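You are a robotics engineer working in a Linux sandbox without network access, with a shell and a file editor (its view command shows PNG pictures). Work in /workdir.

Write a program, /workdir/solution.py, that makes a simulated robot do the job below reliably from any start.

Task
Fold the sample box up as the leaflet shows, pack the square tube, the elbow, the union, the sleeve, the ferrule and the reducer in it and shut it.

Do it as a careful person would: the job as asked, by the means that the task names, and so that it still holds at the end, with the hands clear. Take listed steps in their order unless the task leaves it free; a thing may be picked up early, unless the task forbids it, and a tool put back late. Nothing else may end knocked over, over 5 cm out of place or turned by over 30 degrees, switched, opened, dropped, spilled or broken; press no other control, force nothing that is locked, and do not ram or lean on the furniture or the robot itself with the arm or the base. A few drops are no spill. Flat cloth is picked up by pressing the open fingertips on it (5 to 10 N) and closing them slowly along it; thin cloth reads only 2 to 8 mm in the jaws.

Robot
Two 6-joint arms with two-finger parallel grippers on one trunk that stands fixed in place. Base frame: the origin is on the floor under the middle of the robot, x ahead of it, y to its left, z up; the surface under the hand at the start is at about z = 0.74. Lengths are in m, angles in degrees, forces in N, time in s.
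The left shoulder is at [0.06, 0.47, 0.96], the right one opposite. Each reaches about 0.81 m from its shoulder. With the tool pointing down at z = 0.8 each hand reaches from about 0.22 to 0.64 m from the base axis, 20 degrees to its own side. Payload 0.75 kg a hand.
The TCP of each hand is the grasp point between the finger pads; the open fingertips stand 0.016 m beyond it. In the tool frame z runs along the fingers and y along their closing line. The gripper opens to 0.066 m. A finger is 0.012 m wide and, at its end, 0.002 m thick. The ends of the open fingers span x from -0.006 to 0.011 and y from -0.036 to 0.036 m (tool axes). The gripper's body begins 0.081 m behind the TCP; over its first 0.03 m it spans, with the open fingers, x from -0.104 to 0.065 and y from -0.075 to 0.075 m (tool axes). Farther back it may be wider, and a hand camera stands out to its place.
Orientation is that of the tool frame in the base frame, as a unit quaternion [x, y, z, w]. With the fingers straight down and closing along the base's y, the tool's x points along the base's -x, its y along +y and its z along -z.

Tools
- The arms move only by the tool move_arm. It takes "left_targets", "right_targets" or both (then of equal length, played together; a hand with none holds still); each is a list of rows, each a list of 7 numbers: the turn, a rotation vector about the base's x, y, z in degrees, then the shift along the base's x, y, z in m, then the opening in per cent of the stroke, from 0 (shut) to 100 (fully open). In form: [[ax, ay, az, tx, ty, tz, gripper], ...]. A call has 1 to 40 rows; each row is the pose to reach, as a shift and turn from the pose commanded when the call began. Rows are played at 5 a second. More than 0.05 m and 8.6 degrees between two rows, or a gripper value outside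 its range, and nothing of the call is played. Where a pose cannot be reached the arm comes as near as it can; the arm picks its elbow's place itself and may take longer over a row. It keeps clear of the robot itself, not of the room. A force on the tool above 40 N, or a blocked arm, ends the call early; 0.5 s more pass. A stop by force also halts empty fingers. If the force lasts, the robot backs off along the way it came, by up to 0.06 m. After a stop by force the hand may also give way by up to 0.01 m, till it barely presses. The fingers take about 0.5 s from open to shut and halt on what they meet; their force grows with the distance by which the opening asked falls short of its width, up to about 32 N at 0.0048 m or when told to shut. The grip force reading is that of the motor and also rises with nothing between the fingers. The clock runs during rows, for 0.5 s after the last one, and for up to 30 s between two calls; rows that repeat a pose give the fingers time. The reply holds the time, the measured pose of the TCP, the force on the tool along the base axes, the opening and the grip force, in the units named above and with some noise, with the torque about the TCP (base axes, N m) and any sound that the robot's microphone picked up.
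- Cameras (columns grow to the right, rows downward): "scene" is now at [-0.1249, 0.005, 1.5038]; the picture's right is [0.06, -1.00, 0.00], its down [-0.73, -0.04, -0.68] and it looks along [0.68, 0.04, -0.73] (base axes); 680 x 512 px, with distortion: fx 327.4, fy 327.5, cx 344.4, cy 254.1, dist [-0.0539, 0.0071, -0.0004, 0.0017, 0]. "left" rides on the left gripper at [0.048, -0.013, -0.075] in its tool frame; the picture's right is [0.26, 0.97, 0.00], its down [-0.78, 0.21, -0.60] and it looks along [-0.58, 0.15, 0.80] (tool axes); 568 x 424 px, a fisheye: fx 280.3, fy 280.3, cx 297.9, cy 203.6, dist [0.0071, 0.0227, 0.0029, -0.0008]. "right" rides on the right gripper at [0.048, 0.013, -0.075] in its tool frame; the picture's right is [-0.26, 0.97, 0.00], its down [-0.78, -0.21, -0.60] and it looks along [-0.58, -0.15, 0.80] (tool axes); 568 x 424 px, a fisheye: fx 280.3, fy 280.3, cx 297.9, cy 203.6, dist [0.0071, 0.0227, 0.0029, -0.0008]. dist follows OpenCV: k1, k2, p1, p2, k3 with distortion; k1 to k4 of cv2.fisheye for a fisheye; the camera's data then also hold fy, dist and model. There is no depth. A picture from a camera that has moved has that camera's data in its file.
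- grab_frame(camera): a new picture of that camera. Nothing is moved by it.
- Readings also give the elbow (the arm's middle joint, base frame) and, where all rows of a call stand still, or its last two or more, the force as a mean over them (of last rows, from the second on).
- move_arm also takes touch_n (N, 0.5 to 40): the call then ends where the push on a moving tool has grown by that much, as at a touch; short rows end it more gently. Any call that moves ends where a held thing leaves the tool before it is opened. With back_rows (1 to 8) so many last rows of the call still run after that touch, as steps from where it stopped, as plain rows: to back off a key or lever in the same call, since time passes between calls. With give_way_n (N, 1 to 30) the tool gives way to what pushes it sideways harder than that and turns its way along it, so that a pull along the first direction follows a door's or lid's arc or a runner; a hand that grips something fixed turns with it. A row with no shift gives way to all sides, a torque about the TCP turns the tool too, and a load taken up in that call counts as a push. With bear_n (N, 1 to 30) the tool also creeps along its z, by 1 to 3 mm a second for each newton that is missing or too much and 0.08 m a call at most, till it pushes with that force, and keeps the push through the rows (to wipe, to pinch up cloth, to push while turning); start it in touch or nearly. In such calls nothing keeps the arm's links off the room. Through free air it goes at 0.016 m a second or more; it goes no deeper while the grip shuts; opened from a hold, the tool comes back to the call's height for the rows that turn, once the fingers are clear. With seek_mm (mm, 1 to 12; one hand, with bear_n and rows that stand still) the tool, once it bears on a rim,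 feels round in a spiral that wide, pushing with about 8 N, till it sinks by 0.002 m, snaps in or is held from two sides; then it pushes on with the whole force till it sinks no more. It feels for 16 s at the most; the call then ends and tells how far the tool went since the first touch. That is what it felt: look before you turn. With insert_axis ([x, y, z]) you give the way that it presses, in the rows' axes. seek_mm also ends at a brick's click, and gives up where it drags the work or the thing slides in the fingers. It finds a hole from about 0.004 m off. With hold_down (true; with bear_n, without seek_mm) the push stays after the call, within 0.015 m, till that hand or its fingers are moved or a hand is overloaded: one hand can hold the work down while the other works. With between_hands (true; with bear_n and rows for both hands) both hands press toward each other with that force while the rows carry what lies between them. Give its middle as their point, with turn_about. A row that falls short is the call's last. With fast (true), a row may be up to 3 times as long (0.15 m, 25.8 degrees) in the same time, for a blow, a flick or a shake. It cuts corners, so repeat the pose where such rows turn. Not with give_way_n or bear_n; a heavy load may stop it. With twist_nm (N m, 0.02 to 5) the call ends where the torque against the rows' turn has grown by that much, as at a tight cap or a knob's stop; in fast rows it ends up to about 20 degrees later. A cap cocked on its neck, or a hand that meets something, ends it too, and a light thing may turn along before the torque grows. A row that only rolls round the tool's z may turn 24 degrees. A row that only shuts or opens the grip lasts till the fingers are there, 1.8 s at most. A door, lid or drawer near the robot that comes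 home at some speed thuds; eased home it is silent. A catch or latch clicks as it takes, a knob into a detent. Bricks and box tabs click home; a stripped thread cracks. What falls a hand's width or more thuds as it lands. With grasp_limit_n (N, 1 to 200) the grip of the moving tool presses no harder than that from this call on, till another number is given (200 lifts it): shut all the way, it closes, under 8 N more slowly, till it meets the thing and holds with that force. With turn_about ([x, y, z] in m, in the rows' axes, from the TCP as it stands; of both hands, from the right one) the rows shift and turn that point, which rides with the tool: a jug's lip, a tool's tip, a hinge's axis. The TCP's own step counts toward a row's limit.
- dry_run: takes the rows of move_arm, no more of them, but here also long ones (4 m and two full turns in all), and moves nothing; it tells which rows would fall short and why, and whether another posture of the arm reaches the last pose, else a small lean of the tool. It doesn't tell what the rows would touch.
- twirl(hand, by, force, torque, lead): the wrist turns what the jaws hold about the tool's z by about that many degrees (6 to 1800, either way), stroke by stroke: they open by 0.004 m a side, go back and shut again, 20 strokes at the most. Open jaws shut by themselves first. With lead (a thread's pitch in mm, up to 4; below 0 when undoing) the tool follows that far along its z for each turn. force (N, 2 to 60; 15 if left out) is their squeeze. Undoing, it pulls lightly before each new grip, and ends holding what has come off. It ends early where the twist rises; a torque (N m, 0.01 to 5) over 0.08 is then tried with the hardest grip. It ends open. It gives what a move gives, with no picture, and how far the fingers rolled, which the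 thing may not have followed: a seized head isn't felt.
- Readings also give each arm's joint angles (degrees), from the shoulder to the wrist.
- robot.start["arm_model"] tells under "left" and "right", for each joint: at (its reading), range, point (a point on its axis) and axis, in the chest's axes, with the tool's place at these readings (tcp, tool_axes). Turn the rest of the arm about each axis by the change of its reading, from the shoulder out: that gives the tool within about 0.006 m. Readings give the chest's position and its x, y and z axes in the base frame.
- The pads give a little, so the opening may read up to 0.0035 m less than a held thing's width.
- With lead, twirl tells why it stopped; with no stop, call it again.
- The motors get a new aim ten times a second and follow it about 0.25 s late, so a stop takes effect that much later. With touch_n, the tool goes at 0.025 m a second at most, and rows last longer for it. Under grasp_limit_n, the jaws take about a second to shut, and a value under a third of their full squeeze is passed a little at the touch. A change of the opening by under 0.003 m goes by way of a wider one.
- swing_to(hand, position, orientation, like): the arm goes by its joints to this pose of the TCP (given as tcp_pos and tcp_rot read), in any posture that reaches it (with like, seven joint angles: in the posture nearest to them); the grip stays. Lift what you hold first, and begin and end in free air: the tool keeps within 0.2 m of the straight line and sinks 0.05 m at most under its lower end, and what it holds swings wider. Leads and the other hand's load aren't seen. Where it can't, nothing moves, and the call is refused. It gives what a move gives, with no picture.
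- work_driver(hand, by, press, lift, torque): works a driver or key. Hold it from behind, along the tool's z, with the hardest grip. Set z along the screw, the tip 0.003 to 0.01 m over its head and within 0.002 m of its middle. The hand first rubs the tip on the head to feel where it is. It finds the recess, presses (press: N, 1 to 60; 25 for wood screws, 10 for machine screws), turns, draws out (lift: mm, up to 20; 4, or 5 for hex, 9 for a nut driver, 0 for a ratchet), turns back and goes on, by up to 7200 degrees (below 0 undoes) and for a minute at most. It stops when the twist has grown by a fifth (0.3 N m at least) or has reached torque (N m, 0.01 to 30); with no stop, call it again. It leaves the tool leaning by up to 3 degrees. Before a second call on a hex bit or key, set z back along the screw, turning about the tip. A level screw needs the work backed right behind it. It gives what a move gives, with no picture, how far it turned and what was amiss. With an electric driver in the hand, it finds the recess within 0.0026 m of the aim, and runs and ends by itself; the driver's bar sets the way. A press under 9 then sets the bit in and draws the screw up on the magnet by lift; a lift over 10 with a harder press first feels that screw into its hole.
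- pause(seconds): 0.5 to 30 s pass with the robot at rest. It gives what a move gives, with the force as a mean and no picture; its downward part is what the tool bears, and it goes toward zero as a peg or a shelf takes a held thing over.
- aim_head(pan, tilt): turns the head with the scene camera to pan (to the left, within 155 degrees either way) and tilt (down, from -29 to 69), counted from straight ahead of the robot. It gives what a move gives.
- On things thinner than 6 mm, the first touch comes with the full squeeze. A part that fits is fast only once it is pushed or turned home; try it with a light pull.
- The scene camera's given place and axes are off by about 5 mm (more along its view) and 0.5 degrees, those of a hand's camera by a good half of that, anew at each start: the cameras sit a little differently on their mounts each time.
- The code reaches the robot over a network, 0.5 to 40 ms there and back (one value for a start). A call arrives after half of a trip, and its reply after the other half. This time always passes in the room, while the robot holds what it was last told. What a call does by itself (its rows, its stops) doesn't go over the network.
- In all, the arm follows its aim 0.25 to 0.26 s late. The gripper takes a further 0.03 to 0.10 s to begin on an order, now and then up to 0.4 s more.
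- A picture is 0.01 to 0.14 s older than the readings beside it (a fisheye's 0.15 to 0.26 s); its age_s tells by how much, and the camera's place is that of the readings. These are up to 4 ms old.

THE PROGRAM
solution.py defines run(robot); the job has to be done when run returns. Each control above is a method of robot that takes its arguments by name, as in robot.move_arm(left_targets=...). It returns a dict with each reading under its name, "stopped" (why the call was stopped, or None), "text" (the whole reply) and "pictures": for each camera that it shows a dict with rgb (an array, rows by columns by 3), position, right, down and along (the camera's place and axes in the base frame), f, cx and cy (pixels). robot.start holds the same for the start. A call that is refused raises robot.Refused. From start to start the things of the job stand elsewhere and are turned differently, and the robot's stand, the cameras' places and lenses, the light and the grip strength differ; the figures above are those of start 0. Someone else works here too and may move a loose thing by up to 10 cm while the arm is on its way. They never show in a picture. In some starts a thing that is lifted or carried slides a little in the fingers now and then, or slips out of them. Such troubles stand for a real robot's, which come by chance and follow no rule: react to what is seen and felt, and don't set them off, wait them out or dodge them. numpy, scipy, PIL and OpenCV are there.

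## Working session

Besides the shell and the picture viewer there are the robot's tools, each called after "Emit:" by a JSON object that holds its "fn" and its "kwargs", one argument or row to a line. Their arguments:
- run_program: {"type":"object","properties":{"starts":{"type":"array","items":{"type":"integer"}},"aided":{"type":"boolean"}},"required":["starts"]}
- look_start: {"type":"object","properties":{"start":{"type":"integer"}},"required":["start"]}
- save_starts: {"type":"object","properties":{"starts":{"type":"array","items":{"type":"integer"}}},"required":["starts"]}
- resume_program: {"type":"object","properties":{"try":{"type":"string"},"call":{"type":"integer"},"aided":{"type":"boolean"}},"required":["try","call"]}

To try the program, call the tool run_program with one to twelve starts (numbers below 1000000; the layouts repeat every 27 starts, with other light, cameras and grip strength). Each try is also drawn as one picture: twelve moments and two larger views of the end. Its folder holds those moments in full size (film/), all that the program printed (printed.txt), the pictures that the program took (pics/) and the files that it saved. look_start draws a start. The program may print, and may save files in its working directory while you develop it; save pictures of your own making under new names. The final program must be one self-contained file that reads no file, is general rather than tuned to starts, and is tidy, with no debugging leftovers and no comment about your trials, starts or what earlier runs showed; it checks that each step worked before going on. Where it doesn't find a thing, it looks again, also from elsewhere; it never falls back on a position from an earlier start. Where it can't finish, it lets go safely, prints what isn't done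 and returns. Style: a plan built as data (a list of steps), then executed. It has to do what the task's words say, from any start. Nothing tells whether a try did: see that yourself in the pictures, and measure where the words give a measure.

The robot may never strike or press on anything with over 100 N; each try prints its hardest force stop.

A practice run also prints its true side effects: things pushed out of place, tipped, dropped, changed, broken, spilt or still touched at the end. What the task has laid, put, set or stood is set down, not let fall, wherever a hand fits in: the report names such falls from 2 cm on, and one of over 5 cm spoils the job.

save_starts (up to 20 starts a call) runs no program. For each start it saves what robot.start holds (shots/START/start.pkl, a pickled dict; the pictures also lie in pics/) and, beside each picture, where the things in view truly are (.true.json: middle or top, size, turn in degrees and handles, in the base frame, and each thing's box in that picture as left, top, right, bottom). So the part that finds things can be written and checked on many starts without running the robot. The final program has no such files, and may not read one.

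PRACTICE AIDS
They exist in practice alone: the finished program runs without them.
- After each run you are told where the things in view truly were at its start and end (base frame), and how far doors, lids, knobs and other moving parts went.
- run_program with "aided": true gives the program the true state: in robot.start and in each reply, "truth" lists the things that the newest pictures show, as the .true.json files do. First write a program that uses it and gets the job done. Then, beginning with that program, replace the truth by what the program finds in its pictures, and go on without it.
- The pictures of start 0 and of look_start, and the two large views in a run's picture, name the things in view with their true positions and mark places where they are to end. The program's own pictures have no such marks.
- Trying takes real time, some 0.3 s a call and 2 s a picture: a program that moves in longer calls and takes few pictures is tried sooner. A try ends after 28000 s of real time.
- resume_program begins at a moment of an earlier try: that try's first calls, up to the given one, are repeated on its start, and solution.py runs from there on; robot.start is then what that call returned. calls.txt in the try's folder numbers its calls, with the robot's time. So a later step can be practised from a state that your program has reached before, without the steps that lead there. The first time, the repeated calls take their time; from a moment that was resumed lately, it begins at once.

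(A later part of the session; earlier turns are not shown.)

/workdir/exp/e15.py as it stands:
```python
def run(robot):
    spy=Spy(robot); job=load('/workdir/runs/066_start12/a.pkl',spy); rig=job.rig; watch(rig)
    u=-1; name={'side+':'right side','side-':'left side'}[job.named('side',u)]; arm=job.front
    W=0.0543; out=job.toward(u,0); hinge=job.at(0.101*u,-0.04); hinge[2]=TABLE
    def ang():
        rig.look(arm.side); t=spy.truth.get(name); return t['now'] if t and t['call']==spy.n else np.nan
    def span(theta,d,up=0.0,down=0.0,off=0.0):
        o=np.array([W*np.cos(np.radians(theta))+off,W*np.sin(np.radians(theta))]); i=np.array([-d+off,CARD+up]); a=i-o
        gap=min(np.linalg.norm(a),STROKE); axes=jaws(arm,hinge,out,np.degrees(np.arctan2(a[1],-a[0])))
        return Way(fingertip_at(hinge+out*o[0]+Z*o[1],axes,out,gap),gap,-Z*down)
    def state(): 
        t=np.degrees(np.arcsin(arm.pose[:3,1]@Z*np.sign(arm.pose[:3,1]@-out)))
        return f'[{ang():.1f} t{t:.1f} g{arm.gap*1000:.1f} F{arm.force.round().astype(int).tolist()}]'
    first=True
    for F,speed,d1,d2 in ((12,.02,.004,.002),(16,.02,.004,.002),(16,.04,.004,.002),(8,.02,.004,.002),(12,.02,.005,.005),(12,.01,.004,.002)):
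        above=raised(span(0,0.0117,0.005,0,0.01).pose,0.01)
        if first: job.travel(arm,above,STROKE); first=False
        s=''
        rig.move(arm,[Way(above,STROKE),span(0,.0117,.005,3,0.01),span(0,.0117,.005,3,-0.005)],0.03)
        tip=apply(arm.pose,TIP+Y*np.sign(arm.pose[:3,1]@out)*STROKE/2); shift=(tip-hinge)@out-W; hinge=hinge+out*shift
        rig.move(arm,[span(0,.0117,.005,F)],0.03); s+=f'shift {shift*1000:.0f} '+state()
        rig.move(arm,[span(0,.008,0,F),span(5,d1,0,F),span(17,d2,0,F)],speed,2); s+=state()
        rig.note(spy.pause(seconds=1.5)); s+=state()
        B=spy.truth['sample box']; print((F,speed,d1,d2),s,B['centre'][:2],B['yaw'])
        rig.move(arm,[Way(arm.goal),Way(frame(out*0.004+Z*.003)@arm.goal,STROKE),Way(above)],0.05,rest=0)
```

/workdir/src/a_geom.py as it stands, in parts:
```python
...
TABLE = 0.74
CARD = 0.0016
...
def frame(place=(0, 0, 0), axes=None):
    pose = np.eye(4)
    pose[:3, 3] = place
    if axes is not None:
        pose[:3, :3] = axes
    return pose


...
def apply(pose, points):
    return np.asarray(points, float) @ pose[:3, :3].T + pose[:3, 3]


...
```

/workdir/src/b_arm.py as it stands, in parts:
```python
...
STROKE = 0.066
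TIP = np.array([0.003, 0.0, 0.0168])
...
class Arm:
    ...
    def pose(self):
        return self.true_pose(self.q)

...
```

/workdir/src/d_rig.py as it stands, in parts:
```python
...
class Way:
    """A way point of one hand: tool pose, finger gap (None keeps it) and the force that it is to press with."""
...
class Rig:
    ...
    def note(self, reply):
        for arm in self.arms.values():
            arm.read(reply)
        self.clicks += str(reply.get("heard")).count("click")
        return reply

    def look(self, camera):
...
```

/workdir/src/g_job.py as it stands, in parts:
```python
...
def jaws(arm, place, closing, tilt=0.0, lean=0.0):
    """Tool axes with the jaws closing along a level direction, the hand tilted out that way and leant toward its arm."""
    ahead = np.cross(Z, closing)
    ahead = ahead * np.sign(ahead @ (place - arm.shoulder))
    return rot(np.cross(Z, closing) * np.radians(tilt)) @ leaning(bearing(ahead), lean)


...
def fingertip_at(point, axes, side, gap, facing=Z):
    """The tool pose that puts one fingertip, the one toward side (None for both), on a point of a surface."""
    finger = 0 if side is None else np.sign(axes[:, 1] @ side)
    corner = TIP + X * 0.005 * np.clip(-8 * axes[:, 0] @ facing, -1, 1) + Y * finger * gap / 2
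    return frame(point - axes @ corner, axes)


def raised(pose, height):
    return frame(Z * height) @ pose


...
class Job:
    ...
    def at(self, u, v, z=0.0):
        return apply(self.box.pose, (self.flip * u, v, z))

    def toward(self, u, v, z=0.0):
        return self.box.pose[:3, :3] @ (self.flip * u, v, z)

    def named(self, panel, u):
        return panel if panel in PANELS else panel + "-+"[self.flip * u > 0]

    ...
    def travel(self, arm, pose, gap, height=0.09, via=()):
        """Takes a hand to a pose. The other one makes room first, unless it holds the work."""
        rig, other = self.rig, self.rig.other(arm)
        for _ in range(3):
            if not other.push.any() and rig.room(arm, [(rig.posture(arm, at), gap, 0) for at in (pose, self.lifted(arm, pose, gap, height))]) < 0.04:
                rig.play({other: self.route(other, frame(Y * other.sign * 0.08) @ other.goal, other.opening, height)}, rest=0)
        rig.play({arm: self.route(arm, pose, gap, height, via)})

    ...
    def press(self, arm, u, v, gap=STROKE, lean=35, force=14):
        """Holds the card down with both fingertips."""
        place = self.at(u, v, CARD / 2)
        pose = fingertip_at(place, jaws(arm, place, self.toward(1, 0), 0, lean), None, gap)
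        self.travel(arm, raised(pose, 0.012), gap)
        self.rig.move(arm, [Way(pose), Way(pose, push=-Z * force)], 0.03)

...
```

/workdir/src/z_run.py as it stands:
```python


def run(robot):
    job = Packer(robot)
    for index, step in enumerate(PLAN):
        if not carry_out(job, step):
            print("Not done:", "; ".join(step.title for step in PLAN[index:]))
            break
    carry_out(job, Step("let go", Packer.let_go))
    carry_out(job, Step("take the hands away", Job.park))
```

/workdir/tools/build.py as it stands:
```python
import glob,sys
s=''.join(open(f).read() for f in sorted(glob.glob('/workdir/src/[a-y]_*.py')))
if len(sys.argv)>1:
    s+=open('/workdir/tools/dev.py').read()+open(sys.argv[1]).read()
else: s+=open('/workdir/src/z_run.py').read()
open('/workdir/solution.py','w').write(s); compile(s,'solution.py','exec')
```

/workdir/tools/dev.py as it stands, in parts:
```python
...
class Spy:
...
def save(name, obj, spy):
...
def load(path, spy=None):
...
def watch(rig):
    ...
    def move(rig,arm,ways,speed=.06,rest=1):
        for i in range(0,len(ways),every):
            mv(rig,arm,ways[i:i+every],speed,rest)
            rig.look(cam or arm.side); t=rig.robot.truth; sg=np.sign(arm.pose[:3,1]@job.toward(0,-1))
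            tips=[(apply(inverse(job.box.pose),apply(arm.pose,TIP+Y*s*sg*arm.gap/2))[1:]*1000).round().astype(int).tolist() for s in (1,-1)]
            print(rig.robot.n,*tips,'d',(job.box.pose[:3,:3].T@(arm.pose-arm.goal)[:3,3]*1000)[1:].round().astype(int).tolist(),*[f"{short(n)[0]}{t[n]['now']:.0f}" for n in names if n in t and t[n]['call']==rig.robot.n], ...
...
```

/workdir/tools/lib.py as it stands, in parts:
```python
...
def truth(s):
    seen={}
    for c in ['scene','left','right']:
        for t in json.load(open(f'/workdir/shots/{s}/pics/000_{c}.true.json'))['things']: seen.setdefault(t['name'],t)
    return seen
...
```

Emit:
{"fn": "resume_program", "kwargs": {
  "try": "066_start12",
  "call": 54,
  "aided": true
}}

```text
start 12: the program ran to its end; ended at 176 s after 51 calls; force stops 0; side effects: none; picture: runs/067_start12/film.png
truly, at the start (base frame, m): sample box middle [0.409, 0.037, 0.741], turned -180.0 degrees; square tube middle [0.642, 0.426, 0.75], turned 44.0 degrees; sample box inside top [0.409, 0.036, 0.742], turned -180.0 degrees; elbow middle [0.422, 0.386, 0.752], turned -74.0 degrees; union middle [0.674, 0.343, 0.755], turned -92.0 degrees; sleeve middle [0.631, -0.371, 0.75], turned 3.0 degrees; ferrule middle [0.408, -0.326, 0.751], turned -142.0 degrees; reducer middle [0.309, -0.344, 0.755], turned -159.0 degrees; sample box inner wall middle [0.408, 0.198, 0.741], turned to -0.0 degrees (shut 90.0, open 0.0); sample box wall top middle [0.408, 0.169, 0.741], turned to -0.0 degrees (shut 90.0, open 0.0); sample box front wall middle [0.408, 0.139, 0.741], turned to -0.0 degrees (shut 90.0, open 0.0); sample box right lid wing middle [0.292, -0.167, 0.741], turned to 0.0 degrees (shut 90.0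, open 0.0); sample box right front ear middle [0.281, 0.138, 0.741], turned to -0.0 degrees (shut 90.0, open 0.0); sample box right back ear middle [0.282, -0.064, 0.741], turned to 0.0 degrees (shut 90.0, open 0.0); sample box lid middle [0.41, -0.162, 0.741], turned to 0.0 degrees (shut 90.0, open 0.0); sample box back wall middle [0.41, -0.064, 0.741], turned to -0.0 degrees (shut 90.0, open 0.0)
truly, at the end (base frame, m): sample box middle [0.479, -0.007, 0.741], turned -180.0 degrees; square tube middle [0.642, 0.426, 0.75], turned 44.0 degrees; sample box inside top [0.479, -0.009, 0.742], turned -180.0 degrees; elbow middle [0.422, 0.386, 0.752], turned -74.0 degrees; union middle [0.674, 0.343, 0.755], turned -92.0 degrees; sleeve middle [0.631, -0.371, 0.75], turned 3.0 degrees; ferrule middle [0.445, -0.397, 0.751], turned -170.0 degrees; reducer middle [0.347, -0.416, 0.755], turned 171.0 degrees; sample box right side middle [0.351, -0.008, 0.741], turned to -0.0 degrees (shut 90.0, open 0.0); sample box right front ear middle [0.351, 0.093, 0.741], turned to 0.2 degrees (shut 90.0, open 0.0); sample box right back ear middle [0.352, -0.109, 0.741], turned to 0.1 degrees (shut 90.0, open 0.0); sample box right lid wing middle [0.362, -0.212, 0.741], turned to 0.1 degrees (shut 90.0, open 0.0); sample box lid middle [0.481, -0.207, 0.741], turned to 0.0 degrees (shut 90.0, open 0.0); sample box front wall middle [0.478, 0.094, 0.741], turned to 0.0 degrees (shut 90.0, open 0.0); sample box wall top middle [0.478, 0.124, 0.741], turned to -0.1 degrees (shut 90.0, open 0.0); sample box back wall middle [0.48, -0.109, 0.741], turned to -0.0 degrees (shut 90.0, open 0.0)
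truly, parts that move: sample box inner wall turns from 90 (shut) to 0 (open) degrees: -0 at the start, -0 to 0.1 on the way, 0.1 at the end; sample box wall top turns from 90 (shut) to 0 (open) degrees: -0 at the start, -0.1 to -0 on the way, -0.1 at the end; sample box front wall turns from 90 (shut) to 0 (open) degrees: -0 at the start, -0 to 0.1 on the way, 0 at the end; sample box right lid wing turns from 90 (shut) to 0 (open) degrees: 0 at the start, 0 to 0.1 on the way, 0.1 at the end; sample box right front ear turns from 90 (shut) to 0 (open) degrees: -0 at the start, -0 to 0.2 on the way, 0.2 at the end; sample box right back ear turns from 90 (shut) to 0 (open) degrees: 0 at the start, 0 to 0.1 on the way, 0.1 at the end; sample box lid turns from 90 (shut) to 0 (open) degrees: 0 at the start, 0 to 0 on the way, 0 at the end; sample box back wall turns from 90 (shut) to 0 (open) degrees: -0 at the start, -0 to -0 on the way, -0 at the end
(12, 0.02, 0.004, 0.002) shift 2 [0.0 t5.0 g64.6 F[8, -11, 16]][0.0 t-13.7 g55.5 F[-7, 9, 14]][0.0 t-13.7 g55.0 F[-7, 7, 15]] [0.468, -0.003] -179.0
(16, 0.02, 0.004, 0.002) shift 3 [0.1 t5.0 g64.9 F[7, -7, 18]][0.1 t-13.4 g55.7 F[-8, 8, 18]][0.1 t-13.6 g55.5 F[-9, 7, 18]] [0.47, -0.003] -179.0
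(16, 0.04, 0.004, 0.002) shift 2 [0.1 t5.1 g64.4 F[10, -14, 19]][0.0 t-13.3 g55.2 F[-10, 8, 18]][0.1 t-13.3 g55.1 F[-9, 6, 19]] [0.472, -0.004] -180.0
(8, 0.02, 0.004, 0.002) shift 3 [0.0 t5.1 g65.2 F[9, -14, -2]][0.0 t-14.0 g55.8 F[-10, 12, 12]][0.0 t-14.0 g55.5 F[-5, 8, 12]] [0.473, -0.005] -179.0
(12, 0.02, 0.005, 0.005) shift 2 [-0.0 t5.2 g64.8 F[5, -5, 18]][0.0 t-13.0 g57.7 F[-10, 8, 14]][0.0 t-13.0 g58.1 F[-8, 7, 15]] [0.475, -0.006] -179.0
(12, 0.01, 0.004, 0.002) shift 2 [-0.0 t5.3 g64.8 F[9, -13, 16]][0.0 t-13.5 g55.8 F[-8, 9, 14]][0.0 t-13.6 g55.3 F[-8, 6, 14]] [0.475, -0.006] -179.0
```

```bash
cd /workdir; ls runs/067_start12/pics | head -12; cat tools/mont.py; python3 - <<'EOF'
from PIL import Image
import glob
fs=sorted(glob.glob('/workdir/runs/067_start12/pics/*_left.png'))[-3:-1]
im=Image.new('RGB',(1400,560))
for i,f in enumerate(fs):
    a=Image.open(f).rotate(180); print(f,a.size)
    im.paste(a.crop((80,60,480,380)).resize((700,560),Image.LANCZOS),(700*i,0))
im.save('/tmp/a.png')
EOF
```

```text
075_left.json
075_left.png
077_left.json
077_left.png
080_left.json
080_left.png
084_left.json
084_left.png
087_left.json
087_left.png
089_left.json
089_left.png
import sys,glob,os
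from PIL import Image,ImageDraw
def mont(files,out,cols=3,w=568,rot=True):
    ims=[]
    for f in files:
        im=Image.open(f).convert('RGB')
        if rot and ('left' in os.path.basename(f) or 'right' in os.path.basename(f)): im=im.rotate(180)
        im=im.resize((w,int(w*im.height/im.width)),Image.LANCZOS)
        ImageDraw.Draw(im).text((4,4),os.path.basename(f),fill=(255,255,0))
        ims.append(im)
    h=max(i.height for i in ims)
    W=Image.new('RGB',(w*cols,h*((len(ims)+cols-1)//cols)))
    for i,im in enumerate(ims): W.paste(im,((i%cols)*w,(i//cols)*h))
    W.save(out)
if __name__=='__main__':
    mont(sys.argv[4:],sys.argv[1],int(sys.argv[2]),int(sys.argv[3]))
/workdir/runs/067_start12/pics/121_left.png (568, 424)
/workdir/runs/067_start12/pics/124_left.png (568, 424)
```

View /tmp/a.png

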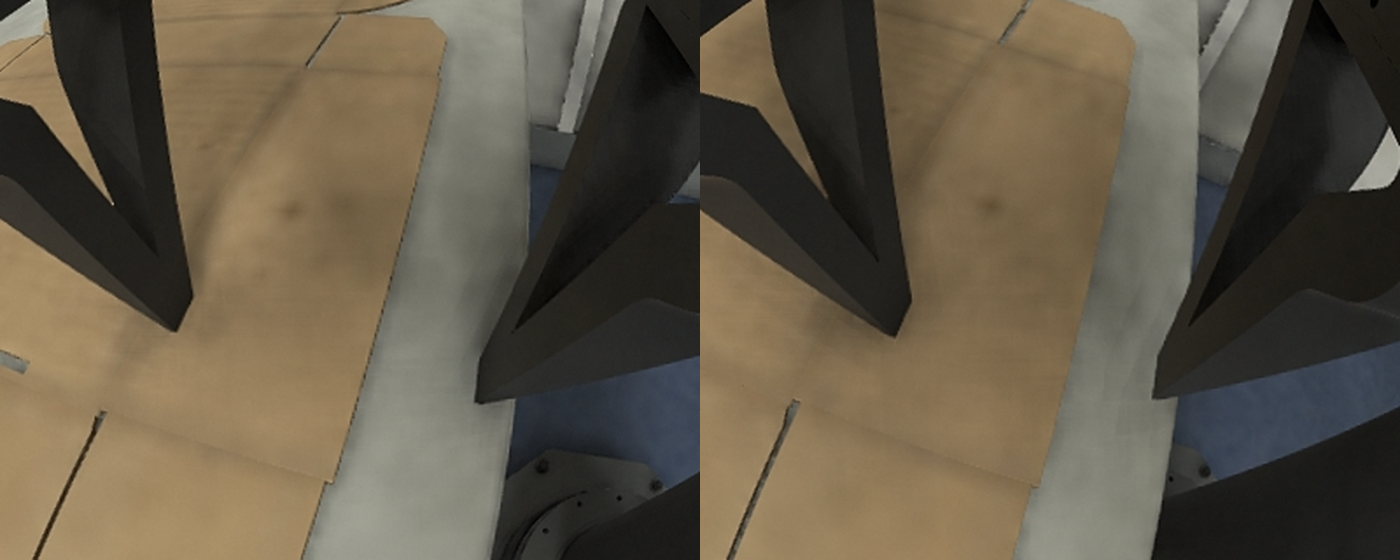

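```bash
cd /workdir; python3 - <<'EOF'
from PIL import Image
import glob
fs=sorted(glob.glob('/workdir/runs/067_start12/pics/*_left.png')); fs=[fs[0],fs[-3]]; print(fs)
fs=sorted(glob.glob('/workdir/runs/067_start12/pics/*_left.png')); print(fs[-6:])
fs=[fs[0],fs[-4]]
im=Image.new('RGB',(1400,560))
for i,f in enumerate(fs):
    a=Image.open(f).rotate(180); print(f,a.size)
    im.paste(a.crop((80,60,480,380)).resize((700,560),Image.LANCZOS),(700*i,0))
im.save('/tmp/a.png')
EOF
```

```text
['/workdir/runs/067_start12/pics/075_left.png', '/workdir/runs/067_start12/pics/121_left.png']
['/workdir/runs/067_start12/pics/112_left.png', '/workdir/runs/067_start12/pics/115_left.png', '/workdir/runs/067_start12/pics/117_left.png', '/workdir/runs/067_start12/pics/121_left.png', '/workdir/runs/067_start12/pics/124_left.png', '/workdir/runs/067_start12/pics/126_left.png']
/workdir/runs/067_start12/pics/075_left.png (568, 424)
/workdir/runs/067_start12/pics/117_left.png (568, 424)
```

View /tmp/a.png

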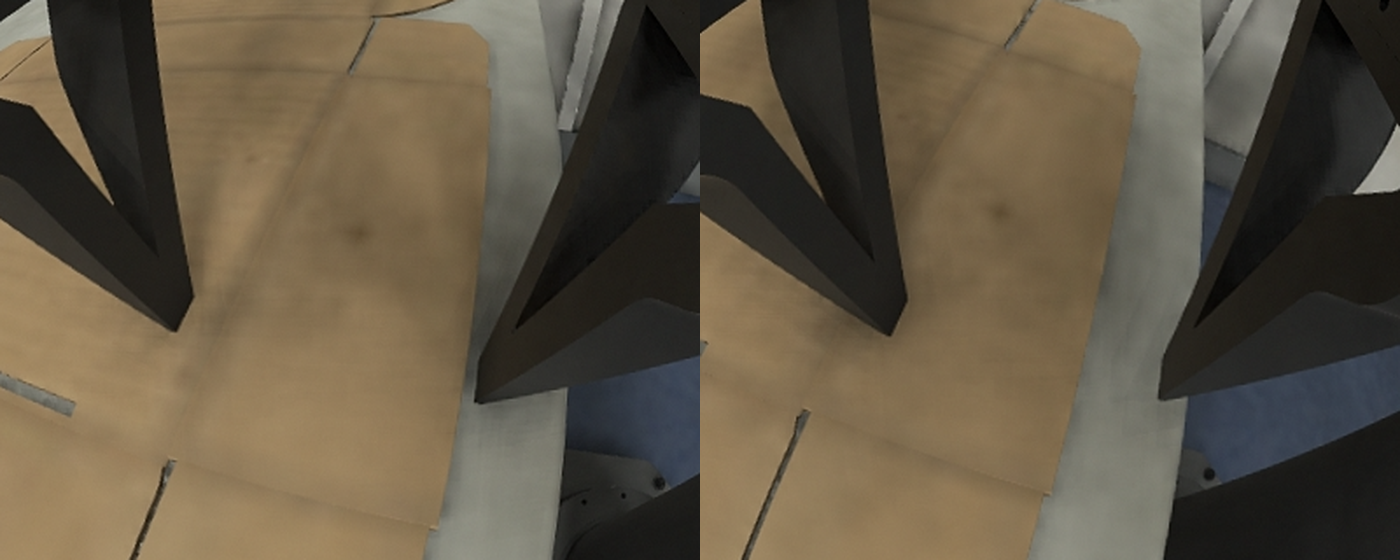

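```bash
cd /workdir; sed -i 's/span(0,.0117,.005,3,-0.005)\],0.03)/span(0,.0117,.005,1.5,-0.014)],0.03)/; s/rig.move(arm,\[span(0,.0117,.005,F)\],0.03);/rig.move(arm,[span(0,.0117,.005,F,-0.004)],0.03);/' exp/e15.py; python3 tools/build.py exp/e15.py
```

```text
(no output)
```

Emit:
{"fn": "resume_program", "kwargs": {
  "try": "066_start12",
  "call": 54,
  "aided": true
}}

```text
start 12: the program ran to its end; ended at 177 s after 51 calls; force stops 0; side effects: none; picture: runs/068_start12/film.png
truly, at the start (base frame, m): sample box middle [0.409, 0.037, 0.741], turned -180.0 degrees; square tube middle [0.642, 0.426, 0.75], turned 44.0 degrees; sample box inside top [0.409, 0.036, 0.742], turned -180.0 degrees; elbow middle [0.422, 0.386, 0.752], turned -74.0 degrees; union middle [0.674, 0.343, 0.755], turned -92.0 degrees; sleeve middle [0.631, -0.371, 0.75], turned 3.0 degrees; ferrule middle [0.408, -0.326, 0.751], turned -142.0 degrees; reducer middle [0.309, -0.344, 0.755], turned -159.0 degrees; sample box inner wall middle [0.408, 0.198, 0.741], turned to -0.0 degrees (shut 90.0, open 0.0); sample box wall top middle [0.408, 0.169, 0.741], turned to -0.0 degrees (shut 90.0, open 0.0); sample box front wall middle [0.408, 0.139, 0.741], turned to -0.0 degrees (shut 90.0, open 0.0); sample box right lid wing middle [0.292, -0.167, 0.741], turned to 0.0 degrees (shut 90.0, open 0.0); sample box right front ear middle [0.281, 0.138, 0.741], turned to -0.0 degrees (shut 90.0, open 0.0); sample box right back ear middle [0.282, -0.064, 0.741], turned to 0.0 degrees (shut 90.0, open 0.0); sample box lid middle [0.41, -0.162, 0.741], turned to 0.0 degrees (shut 90.0, open 0.0); sample box back wall middle [0.41, -0.064, 0.741], turned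 to -0.0 degrees (shut 90.0, open 0.0)
truly, at the end (base frame, m): sample box middle [0.531, -0.017, 0.741], turned 170.0 degrees; square tube middle [0.642, 0.426, 0.75], turned 44.0 degrees; sample box inside top [0.531, -0.018, 0.742], turned 170.0 degrees; elbow middle [0.422, 0.386, 0.752], turned -74.0 degrees; union middle [0.674, 0.343, 0.755], turned -92.0 degrees; sleeve middle [0.631, -0.371, 0.75], turned 3.0 degrees; ferrule middle [0.445, -0.397, 0.751], turned -170.0 degrees; reducer middle [0.347, -0.416, 0.755], turned 171.0 degrees; sample box right side middle [0.405, 0.006, 0.741], turned to 0.1 degrees (shut 90.0, open 0.0); sample box right front ear middle [0.423, 0.105, 0.741], turned to 0.1 degrees (shut 90.0, open 0.0); sample box right back ear middle [0.387, -0.094, 0.741], turned to 0.0 degrees (shut 90.0, open 0.0); sample box right lid wing middle [0.378, -0.196, 0.741], turned to 0.2 degrees (shut 90.0, open 0.0); sample box front wall middle [0.549, 0.083, 0.741], turned to 0.0 degrees (shut 90.0, open 0.0); sample box lid middle [0.495, -0.214, 0.741], turned to -0.1 degrees (shut 90.0, open 0.0); sample box wall top middle [0.554, 0.112, 0.741], turned to -0.1 degrees (shut 90.0, open 0.0); sample box back wall middle [0.513, -0.117, 0.741], turned to 0.1 degrees (shut 90.0, open 0.0)
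truly, parts that move: sample box inner wall turns from 90 (shut) to 0 (open) degrees: -0 at the start, -0 to 0.1 on the way, 0.1 at the end; sample box wall top turns from 90 (shut) to 0 (open) degrees: -0 at the start, -0.1 to -0 on the way, -0.1 at the end; sample box front wall turns from 90 (shut) to 0 (open) degrees: -0 at the start, -0 to 0.1 on the way, 0 at the end; sample box right lid wing turns from 90 (shut) to 0 (open) degrees: 0 at the start, 0 to 0.2 on the way, 0.2 at the end; sample box right front ear turns from 90 (shut) to 0 (open) degrees: -0 at the start, -0 to 0.1 on the way, 0.1 at the end; sample box right back ear turns from 90 (shut) to 0 (open) degrees: 0 at the start, 0 to 0 on the way, 0 at the end; sample box lid turns from 90 (shut) to 0 (open) degrees: 0 at the start, -0.1 to 0 on the way, -0.1 at the end; sample box back wall turns from 90 (shut) to 0 (open) degrees: -0 at the start, -0 to 0.1 on the way, 0.1 at the end
(12, 0.02, 0.004, 0.002) shift -13 [-0.0 t4.7 g65.5 F[3, -7, 15]][0.1 t-13.5 g55.6 F[-9, 10, 14]][0.1 t-13.5 g55.5 F[-7, 7, 13]] [0.479, -0.003] 179.0
(16, 0.02, 0.004, 0.002) shift -12 [0.1 t4.8 g64.7 F[3, -5, 19]][0.2 t-13.4 g55.6 F[-10, 10, 19]][0.2 t-13.4 g55.2 F[-8, 9, 19]] [0.49, -0.006] 177.0
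(16, 0.04, 0.004, 0.002) shift -12 [0.1 t4.7 g64.7 F[5, -9, 18]][0.1 t-13.3 g55.6 F[-10, 10, 18]][0.1 t-13.4 g55.2 F[-10, 8, 18]] [0.501, -0.009] 175.0
(8, 0.02, 0.004, 0.002) shift -11 [0.0 t5.0 g65.4 F[-1, -2, 12]][0.1 t-13.9 g55.7 F[-12, 13, 11]][0.1 t-13.9 g56.3 F[-10, 11, 10]] [0.51, -0.011] 174.0
(12, 0.02, 0.005, 0.005) shift -12 [0.0 t4.9 g65.2 F[3, -4, 17]][0.1 t-13.0 g58.7 F[-13, 11, 15]][0.1 t-13.1 g58.6 F[-10, 10, 14]] [0.522, -0.014] 172.0
(12, 0.01, 0.004, 0.002) shift -10 [0.0 t4.7 g65.1 F[5, -8, 15]][0.1 t-13.3 g55.2 F[-13, 11, 14]][0.1 t-13.3 g55.1 F[-10, 9, 14]] [0.529, -0.016] 170.0
```

```bash
cd /workdir; python3 - <<'EOF'
from PIL import Image
import glob
fs=sorted(glob.glob('/workdir/runs/068_start12/pics/*_left.png'))
fs=[fs[0],fs[1],fs[3],fs[4]]
im=Image.new('RGB',(1000,800))
for i,f in enumerate(fs):
    a=Image.open(f).rotate(180)
    im.paste(a.crop((80,60,480,380)).resize((500,400),Image.LANCZOS),(500*(i%2),400*(i//2)))
im.save('/tmp/a.png')
EOF
```

```text
(no output)
```

View /tmp/a.png

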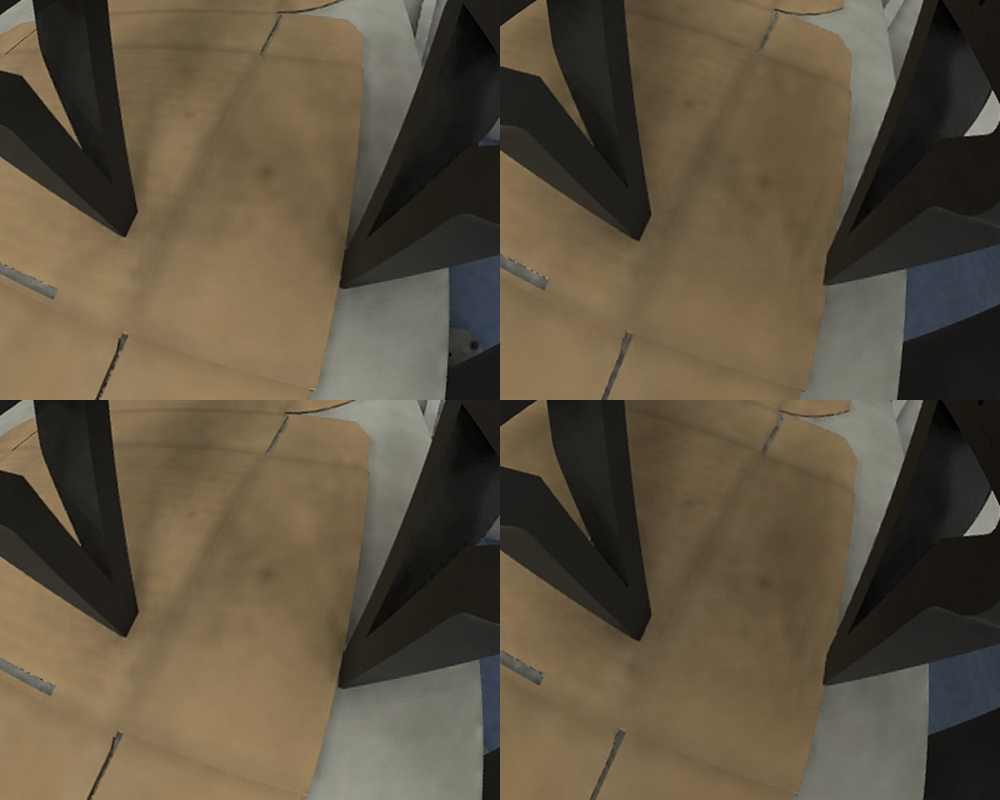

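```bash
cd /workdir; cat > exp/e15.py <<'EOF'

def run(robot):
    spy=Spy(robot); job=load('/workdir/runs/066_start12/a.pkl',spy); rig=job.rig; watch(rig)
    u=-1; name={'side+':'right side','side-':'left side'}[job.named('side',u)]; arm=job.front
    W=0.0543; out=job.toward(u,0); hinge=job.at(0.101*u,-0.0); hinge[2]=TABLE
    def ang():
        rig.look(arm.side); t=spy.truth.get(name); return t['now'] if t and t['call']==spy.n else np.nan
    def span(theta,d,up=0.0,down=0.0,off=0.0,cmd=None):
        o=np.array([W*np.cos(np.radians(theta))+off,W*np.sin(np.radians(theta))]); i=np.array([-d+off,CARD+up]); a=i-o
        gap=min(np.linalg.norm(a),STROKE); axes=jaws(arm,hinge,out,np.degrees(np.arctan2(a[1],-a[0])),12)
        return Way(fingertip_at(hinge+out*o[0]+Z*o[1],axes,out,gap),cmd or gap,-Z*down)
    def state(): 
        t=np.degrees(np.arcsin(arm.pose[:3,1]@Z*np.sign(arm.pose[:3,1]@-out)))
        return f'[{ang():.1f} t{t:.1f} g{arm.gap*1000:.1f} f{spy.log[-1][3][arm.side+"_finger_force"]}]'
    def limit(G): rig.note(spy.move_arm(**{arm.side+'_targets':[[0,0,0,0,0,0,arm.opening/STROKE*100]]},grasp_limit_n=G))
    first=True
    for F,up,G in ((14,0,200),(14,-.001,200),(14,0,5),(14,-.001,5),(14,-.002,5),(14,.001,5)):
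        above=raised(span(0,0.0117,0.005,0,0.01).pose,0.01)
        if first: job.travel(arm,above,STROKE); first=False
        s=''
        rig.move(arm,[Way(above,STROKE),span(0,.0117,.005,3,0.01),span(0,.0117,.005,1.5,-0.004)],0.03)
        tip=apply(arm.pose,TIP+Y*np.sign(arm.pose[:3,1]@out)*STROKE/2); shift=(tip-hinge)@out-W; hinge=hinge+out*shift
        limit(G)
        rig.move(arm,[span(0,.0117,up,F,-0.002,STROKE)],0.03); s+=f'shift {shift*1000:.0f} '+state()
        rig.move(arm,[span(0,.009,up,F,0,.061 if G>50 else .057)],0.1,4); s+=state()
        rig.move(arm,[span(5,.007,0,F,0,.058 if G>50 else .055)],.02,1); s+=state()
        rig.move(arm,[span(15,.005,0,F,0,.055 if G>50 else .054)],.02,1); s+=state()
        B=spy.truth['sample box']; print((F,up,G),s,B['centre'][:2],B['yaw'])
        rig.move(arm,[Way(arm.goal),Way(frame(out*0.004+Z*.003)@arm.goal,STROKE),Way(above)],0.05,rest=0)
EOF
python3 tools/build.py exp/e15.py
```

```text
(no output)
```

Emit:
{"fn": "resume_program", "kwargs": {
  "try": "066_start12",
  "call": 54,
  "aided": true
}}

```text
start 12: the program crashed; ended at 109 s after 7 calls; force stops 0; side effects: sample box is still touched; picture: runs/069_start12/film.png
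truly, at the start (base frame, m): sample box middle [0.409, 0.037, 0.741], turned -180.0 degrees; square tube middle [0.642, 0.426, 0.75], turned 44.0 degrees; sample box inside top [0.409, 0.036, 0.742], turned -180.0 degrees; elbow middle [0.422, 0.386, 0.752], turned -74.0 degrees; union middle [0.674, 0.343, 0.755], turned -92.0 degrees; sleeve middle [0.631, -0.371, 0.75], turned 3.0 degrees; ferrule middle [0.408, -0.326, 0.751], turned -142.0 degrees; reducer middle [0.309, -0.344, 0.755], turned -159.0 degrees; sample box inner wall middle [0.408, 0.198, 0.741], turned to -0.0 degrees (shut 90.0, open 0.0); sample box wall top middle [0.408, 0.169, 0.741], turned to -0.0 degrees (shut 90.0, open 0.0); sample box front wall middle [0.408, 0.139, 0.741], turned to -0.0 degrees (shut 90.0, open 0.0); sample box right lid wing middle [0.292, -0.167, 0.741], turned to 0.0 degrees (shut 90.0, open 0.0); sample box right front ear middle [0.281, 0.138, 0.741], turned to -0.0 degrees (shut 90.0, open 0.0); sample box right back ear middle [0.282, -0.064, 0.741], turned to 0.0 degrees (shut 90.0, open 0.0); sample box lid middle [0.41, -0.162, 0.741], turned to 0.0 degrees (shut 90.0, open 0.0); sample box back wall middle [0.41, -0.064, 0.741], turned to -0.0 degrees (shut 90.0, open 0.0)
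truly, at the end (base frame, m): sample box middle [0.469, -0.003, 0.741], turned -179.0 degrees; square tube middle [0.642, 0.426, 0.75], turned 44.0 degrees; sample box inside top [0.469, -0.004, 0.742], turned -179.0 degrees; elbow middle [0.422, 0.386, 0.752], turned -74.0 degrees; union middle [0.674, 0.343, 0.755], turned -92.0 degrees; sleeve middle [0.631, -0.371, 0.75], turned 3.0 degrees; ferrule middle [0.445, -0.397, 0.751], turned -170.0 degrees; reducer middle [0.347, -0.416, 0.755], turned 171.0 degrees; sample box right side middle [0.341, -0.004, 0.741], turned to 0.0 degrees (shut 90.0, open 0.0); sample box right back ear middle [0.343, -0.105, 0.741], turned to 0.0 degrees (shut 90.0, open 0.0); sample box right front ear middle [0.34, 0.097, 0.741], turned to 0.1 degrees (shut 90.0, open 0.0); sample box back wall middle [0.47, -0.105, 0.741], turned to 0.0 degrees (shut 90.0, open 0.0); sample box lid middle [0.471, -0.203, 0.741], turned to -0.0 degrees (shut 90.0, open 0.0); sample box front wall middle [0.468, 0.099, 0.741], turned to 0.0 degrees (shut 90.0, open 0.0); sample box right lid wing middle [0.353, -0.208, 0.741], turned to 0.1 degrees (shut 90.0, open 0.0); sample box wall top middle [0.467, 0.128, 0.741], turned to -0.1 degrees (shut 90.0, open 0.0)
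truly, parts that move: sample box inner wall turns from 90 (shut) to 0 (open) degrees: -0 at the start, -0 to 0.1 on the way, 0.1 at the end; sample box wall top turns from 90 (shut) to 0 (open) degrees: -0 at the start, -0.1 to -0 on the way, -0.1 at the end; sample box front wall turns from 90 (shut) to 0 (open) degrees: -0 at the start, -0 to -0 on the way, 0 at the end; sample box right lid wing turns from 90 (shut) to 0 (open) degrees: 0 at the start, 0 to 0.1 on the way, 0.1 at the end; sample box right front ear turns from 90 (shut) to 0 (open) degrees: -0 at the start, -0 to 0.1 on the way, 0.1 at the end; sample box right back ear turns from 90 (shut) to 0 (open) degrees: 0 at the start, 0 to 0 on the way, 0 at the end; sample box lid turns from 90 (shut) to 0 (open) degrees: 0 at the start, 0 to 0 on the way, -0 at the end; sample box back wall turns from 90 (shut) to 0 (open) degrees: -0 at the start, -0 to -0 on the way, 0 at the end
Traceback (most recent call last):
  File "solution.py", line 1935, in run
    rig.move(arm,[span(0,.0117,up,F,-0.002,STROKE)],0.03); s+=f'shift {shift*1000:.0f} '+state()
                                                                                         ~~~~~^^
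  File "solution.py", line 1925, in state
    return f'[{ang():.1f} t{t:.1f} g{arm.gap*1000:.1f} f{spy.log[-1][3][arm.side+"_finger_force"]}]'
                                                         ~~~~~~~~~~~~~~^^^^^^^^^^^^^^^^^^^^^^^^^^
KeyError: 'left_finger_force'
```

```bash
cd /workdir; sed -i 's/spy.log\[-1\]\[3\]\[arm.side+"_finger_force"\]/spy.log[-2][3][arm.side+"_finger_force"]/' exp/e15.py; python3 tools/build.py exp/e15.py
```

```text
(no output)
```

Emit:
{"fn": "resume_program", "kwargs": {
  "try": "066_start12",
  "call": 54,
  "aided": true
}}

```text
start 12: the program ran to its end; ended at 176 s after 69 calls; force stops 0; side effects: none; picture: runs/070_start12/film.png
truly, at the start (base frame, m): sample box middle [0.409, 0.037, 0.741], turned -180.0 degrees; square tube middle [0.642, 0.426, 0.75], turned 44.0 degrees; sample box inside top [0.409, 0.036, 0.742], turned -180.0 degrees; elbow middle [0.422, 0.386, 0.752], turned -74.0 degrees; union middle [0.674, 0.343, 0.755], turned -92.0 degrees; sleeve middle [0.631, -0.371, 0.75], turned 3.0 degrees; ferrule middle [0.408, -0.326, 0.751], turned -142.0 degrees; reducer middle [0.309, -0.344, 0.755], turned -159.0 degrees; sample box inner wall middle [0.408, 0.198, 0.741], turned to -0.0 degrees (shut 90.0, open 0.0); sample box wall top middle [0.408, 0.169, 0.741], turned to -0.0 degrees (shut 90.0, open 0.0); sample box front wall middle [0.408, 0.139, 0.741], turned to -0.0 degrees (shut 90.0, open 0.0); sample box right lid wing middle [0.292, -0.167, 0.741], turned to 0.0 degrees (shut 90.0, open 0.0); sample box right front ear middle [0.281, 0.138, 0.741], turned to -0.0 degrees (shut 90.0, open 0.0); sample box right back ear middle [0.282, -0.064, 0.741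], turned to 0.0 degrees (shut 90.0, open 0.0); sample box lid middle [0.41, -0.162, 0.741], turned to 0.0 degrees (shut 90.0, open 0.0); sample box back wall middle [0.41, -0.064, 0.741], turned to -0.0 degrees (shut 90.0, open 0.0)
truly, at the end (base frame, m): sample box middle [0.468, 0.004, 0.741], turned 180.0 degrees; square tube middle [0.642, 0.426, 0.75], turned 44.0 degrees; sample box inside top [0.468, 0.003, 0.742], turned 180.0 degrees; elbow middle [0.422, 0.386, 0.752], turned -74.0 degrees; union middle [0.674, 0.343, 0.755], turned -92.0 degrees; sleeve middle [0.631, -0.371, 0.75], turned 3.0 degrees; ferrule middle [0.445, -0.397, 0.751], turned -170.0 degrees; reducer middle [0.347, -0.416, 0.755], turned 171.0 degrees; sample box right side middle [0.34, 0.005, 0.741], turned to 0.1 degrees (shut 90.0, open 0.0); sample box right back ear middle [0.34, -0.096, 0.741], turned to 0.1 degrees (shut 90.0, open 0.0); sample box right front ear middle [0.341, 0.106, 0.741], turned to 0.4 degrees (shut 90.0, open 0.0); sample box lid middle [0.467, -0.196, 0.741], turned to -0.0 degrees (shut 90.0, open 0.0); sample box back wall middle [0.468, -0.098, 0.741], turned to -0.0 degrees (shut 90.0, open 0.0); sample box right lid wing middle [0.349, -0.199, 0.741], turned to 0.2 degrees (shut 90.0, open 0.0); sample box front wall middle [0.469, 0.106, 0.741], turned to 0.0 degrees (shut 90.0, open 0.0); sample box lid flap middle [0.466, -0.29, 0.741], turned to 0.3 degrees (shut 90.0, open 0.0)
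truly, parts that move: sample box inner wall turns from 90 (shut) to 0 (open) degrees: -0 at the start, -0 to 0.1 on the way, 0.1 at the end; sample box wall top turns from 90 (shut) to 0 (open) degrees: -0 at the start, -0.1 to -0 on the way, -0.1 at the end; sample box front wall turns from 90 (shut) to 0 (open) degrees: -0 at the start, -0 to 0.2 on the way, 0 at the end; sample box right lid wing turns from 90 (shut) to 0 (open) degrees: 0 at the start, 0 to 0.2 on the way, 0.2 at the end; sample box right front ear turns from 90 (shut) to 0 (open) degrees: -0 at the start, -0 to 0.5 on the way, 0.4 at the end; sample box right back ear turns from 90 (shut) to 0 (open) degrees: 0 at the start, 0 to 0.1 on the way, 0.1 at the end; sample box lid turns from 90 (shut) to 0 (open) degrees: 0 at the start, -0.1 to 0 on the way, -0 at the end; sample box back wall turns from 90 (shut) to 0 (open) degrees: -0 at the start, -0 to 0.1 on the way, -0 at the end
(14, 0, 200) shift 1 [0.0 t1.4 g65.7 f0.1][0.0 t1.6 g61.0 f1.1][0.1 t-2.1 g58.1 f0.1][0.1 t-10.9 g53.5 f0.0] [0.465, 0.0] -180.0
(14, -0.001, 200) shift 1 [0.2 t0.9 g65.9 f0.1][0.2 t0.9 g61.8 f2.8][0.7 t-2.1 g59.1 f0.1][0.7 t-10.7 g54.6 f0.0] [0.465, 0.0] -180.0
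(14, 0, 5) shift 2 [0.7 t1.4 g66.1 f0.2][0.6 t1.6 g59.3 f3.2][4.6 t-2.2 g58.9 f4.8][14.1 t-10.9 g58.5 f3.7] [0.465, 0.002] 180.0
(14, -0.001, 5) shift 2 [0.1 t0.8 g66.0 f0.1][0.2 t0.8 g59.1 f5.5][0.7 t-2.9 g55.4 f0.0][0.7 t-11.2 g53.1 f0.1] [0.462, 0.005] 180.0
(14, -0.002, 5) shift 0 [0.7 t0.4 g65.5 f0.3][0.7 t0.4 g62.0 f4.3][0.5 t-1.9 g55.7 f0.7][0.5 t-10.2 g53.7 f0.1] [0.461, 0.006] -180.0
(14, 0.001, 5) shift 5 [0.5 t2.2 g65.4 f0.1][0.4 t2.0 g55.6 f0.0][0.1 t-2.6 g54.4 f0.0][0.1 t-10.8 g53.6 f0.1] [0.462, 0.005] -180.0
```

```bash
cd /workdir; cat > exp/e15.py <<'EOF'

def run(robot):
    spy=Spy(robot); job=load('/workdir/runs/066_start12/a.pkl',spy); rig=job.rig; watch(rig)
    u=-1; name={'side+':'right side','side-':'left side'}[job.named('side',u)]; arm=job.front
    W=0.0543; out=job.toward(u,0); hinge=job.at(0.101*u,-0.03); hinge[2]=TABLE
    job.press(job.rear,0.04,0.01,0.045,42,13)
    def ang():
        rig.look(arm.side); t=spy.truth.get(name); return t['now'] if t and t['call']==spy.n else np.nan
    def way(t,down,P,off=0.0,cmd=STROKE,lean=0):
        axes=jaws(arm,hinge,out,t,lean); h=max(0,CARD-STROKE*np.sin(np.radians(t)))
        return Way(fingertip_at(hinge+out*(np.sqrt(W*W-h*h)+off)+Z*h,axes,out,STROKE),cmd,-Z*down-out*P)
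    def state(): 
        t=np.degrees(np.arcsin(arm.pose[:3,1]@Z*np.sign(arm.pose[:3,1]@-out))); tip=apply(arm.pose,TIP+Y*np.sign(arm.pose[:3,1]@out)*arm.gap/2)-hinge
        return f' {t:.1f}/{tip[2]*1000:.1f}/{tip@np.cross(Z,out)*1000:.1f}:{ang():.1f}'
    def limit(G): rig.note(spy.move_arm(**{arm.side+'_targets':[[0,0,0,0,0,0,arm.opening/STROKE*100]]},grasp_limit_n=G))
    first=True; limit(5)
    for F,P,reset in ((10,4,0),(10,4,0),(10,2.5,1),(10,6,1)):
        above=raised(way(5,0,0,0.01).pose,0.01)
        if first: job.travel(arm,above,STROKE); first=False
        if reset: rig.move(arm,[Way(raised(way(5,0,0,-0.01).pose,0.01)),way(5,3,0,-0.01),Way(raised(way(5,0,0,-0.01).pose,0.01))],0.05)
        rig.move(arm,[Way(above,STROKE),way(5,3,0,0.01),way(5,3,P+1)],0.03,2)
        tip=apply(arm.pose,TIP+Y*np.sign(arm.pose[:3,1]@out)*STROKE/2); shift=(tip-hinge)@out-W; hinge=hinge+out*shift
        rig.move(arm,[way(5,F,P)],0.03); s=f'shift {shift*1000:.0f}'+state()
        for t in (2.5,1.5,.7,0,-.7,-1.5,-2.5): rig.move(arm,[way(t,F,P)],0.03,0); s+=state()
        rig.move(arm,[way(-3,F+3,P/2,0,0.058)],.03,3); s+=state()+f' g{arm.gap*1000:.0f}'
        rig.move(arm,[way(-10.5,F+3,P/2,0,0.056)],.03,1); s+=state()+f' g{arm.gap*1000:.0f}'
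        B=spy.truth['sample box']; print((F,P,reset),s,B['centre'][:2],B['yaw'])
        rig.move(arm,[Way(arm.goal),Way(frame(out*0.004+Z*.003)@arm.goal,STROKE),Way(above)],0.05,rest=0)
EOF
python3 tools/build.py exp/e15.py
```

```text
(no output)
```

Emit:
{"fn": "resume_program", "kwargs": {
  "try": "066_start12",
  "call": 54,
  "aided": true
}}

```text
start 12: the program ran to its end; ended at 172 s after 96 calls; force stops 0; side effects: sample box is still touched; picture: runs/071_start12/film.png
truly, at the start (base frame, m): sample box middle [0.409, 0.037, 0.741], turned -180.0 degrees; square tube middle [0.642, 0.426, 0.75], turned 44.0 degrees; sample box inside top [0.409, 0.036, 0.742], turned -180.0 degrees; elbow middle [0.422, 0.386, 0.752], turned -74.0 degrees; union middle [0.674, 0.343, 0.755], turned -92.0 degrees; sleeve middle [0.631, -0.371, 0.75], turned 3.0 degrees; ferrule middle [0.408, -0.326, 0.751], turned -142.0 degrees; reducer middle [0.309, -0.344, 0.755], turned -159.0 degrees; sample box inner wall middle [0.408, 0.198, 0.741], turned to -0.0 degrees (shut 90.0, open 0.0); sample box wall top middle [0.408, 0.169, 0.741], turned to -0.0 degrees (shut 90.0, open 0.0); sample box front wall middle [0.408, 0.139, 0.741], turned to -0.0 degrees (shut 90.0, open 0.0); sample box right lid wing middle [0.292, -0.167, 0.741], turned to 0.0 degrees (shut 90.0, open 0.0); sample box right front ear middle [0.281, 0.138, 0.741], turned to -0.0 degrees (shut 90.0, open 0.0); sample box right back ear middle [0.282, -0.064, 0.741], turned to 0.0 degrees (shut 90.0, open 0.0); sample box lid middle [0.41, -0.162, 0.741], turned to 0.0 degrees (shut 90.0, open 0.0); sample box back wall middle [0.41, -0.064, 0.741], turned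 to -0.0 degrees (shut 90.0, open 0.0)
truly, at the end (base frame, m): sample box middle [0.475, -0.009, 0.741], turned 178.0 degrees; square tube middle [0.642, 0.426, 0.75], turned 44.0 degrees; sample box inside top [0.475, -0.01, 0.742], turned 178.0 degrees; elbow middle [0.422, 0.386, 0.752], turned -74.0 degrees; union middle [0.674, 0.343, 0.755], turned -92.0 degrees; sleeve middle [0.631, -0.371, 0.75], turned 3.0 degrees; ferrule middle [0.445, -0.397, 0.751], turned -170.0 degrees; reducer middle [0.347, -0.416, 0.755], turned 171.0 degrees; sample box right side middle [0.347, -0.005, 0.741], turned to 0.1 degrees (shut 90.0, open 0.0); sample box right front ear middle [0.351, 0.097, 0.741], turned to 0.5 degrees (shut 90.0, open 0.0); sample box left side middle [0.603, -0.013, 0.741], turned to 0.4 degrees (shut 90.0, open 0.0); sample box back wall middle [0.472, -0.11, 0.741], turned to 0.1 degrees (shut 90.0, open 0.0); sample box front wall middle [0.479, 0.093, 0.741], turned to 0.4 degrees (shut 90.0, open 0.0); sample box left back ear middle [0.6, -0.114, 0.741], turned to 0.7 degrees (shut 90.0, open 0.0); sample box right back ear middle [0.344, -0.106, 0.741], turned to 0.2 degrees (shut 90.0, open 0.0); sample box left front ear middle [0.606, 0.089, 0.741], turned to 0.4 degrees (shut 90.0, open 0.0)
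truly, parts that move: sample box inner wall turns from 90 (shut) to 0 (open) degrees: -0 at the start, -0 to 0.1 on the way, 0.1 at the end; sample box wall top turns from 90 (shut) to 0 (open) degrees: -0 at the start, -0.1 to -0 on the way, -0.1 at the end; sample box front wall turns from 90 (shut) to 0 (open) degrees: -0 at the start, -0 to 0.4 on the way, 0.4 at the end; sample box right lid wing turns from 90 (shut) to 0 (open) degrees: 0 at the start, 0 to 0.1 on the way, 0.1 at the end; sample box right front ear turns from 90 (shut) to 0 (open) degrees: -0 at the start, -0 to 0.5 on the way, 0.5 at the end; sample box right back ear turns from 90 (shut) to 0 (open) degrees: 0 at the start, 0 to 0.2 on the way, 0.2 at the end; sample box lid turns from 90 (shut) to 0 (open) degrees: 0 at the start, 0 to 0 on the way, 0 at the end; sample box back wall turns from 90 (shut) to 0 (open) degrees: -0 at the start, -0 to 0.2 on the way, 0.1 at the end
(10, 4, 0) shift -3 5.4/-0.3/-1.6:0.0 3.0/-0.4/-1.9:-0.0 2.3/-0.4/-1.9:0.0 1.7/-0.6/-1.7:0.0 1.1/-0.2/-1.6:0.4 0.6/0.4/-1.8:1.1 -0.3/1.5/-1.9:2.3 -1.1/2.4/-1.9:3.2 -2.0/3.4/-1.6:4.3 g66 -9.0/11.2/-1.8:12.9 g66 [0.47, -0.005] -180.0
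(10, 4, 0) shift -1 5.6/-0.1/-1.4:0.0 3.1/-0.4/-1.4:-0.0 2.3/-0.5/-1.7:-0.0 1.6/-0.5/-1.7:0.0 1.0/-0.1/-1.5:0.6 0.5/0.6/-1.5:1.3 -0.2/1.1/-1.5:2.2 -1.0/2.1/-1.6:3.2 -2.2/3.5/-1.3:4.5 g66 -9.0/11.4/-1.5:13.0 g65 [0.471, -0.006] 180.0
(10, 2.5, 1) shift -0 5.2/-0.4/-1.7:0.0 2.9/-0.6/-1.8:0.0 2.1/-0.4/-1.9:0.0 1.4/-0.3/-1.9:0.1 1.0/0.2/-1.9:0.7 0.3/1.0/-2.0:1.7 -0.6/2.0/-2.0:2.6 -1.5/2.9/-2.1:3.8 -2.4/3.9/-2.0:4.7 g66 -9.5/11.9/-1.9:13.6 g66 [0.471, -0.007] 180.0
(10, 6, 1) shift -5 6.0/-0.6/-1.8:0.0 4.2/-0.5/-1.7:0.0 2.8/-0.5/-1.9:0.0 2.2/-0.5/-1.9:-0.0 1.5/-0.6/-1.6:0.0 1.1/-0.2/-1.6:0.5 0.4/0.4/-1.8:1.4 -0.9/2.0/-1.9:2.9 -1.6/3.0/-1.6:3.9 g66 -8.6/10.8/-1.6:12.6 g66 [0.475, -0.009] 178.0
```

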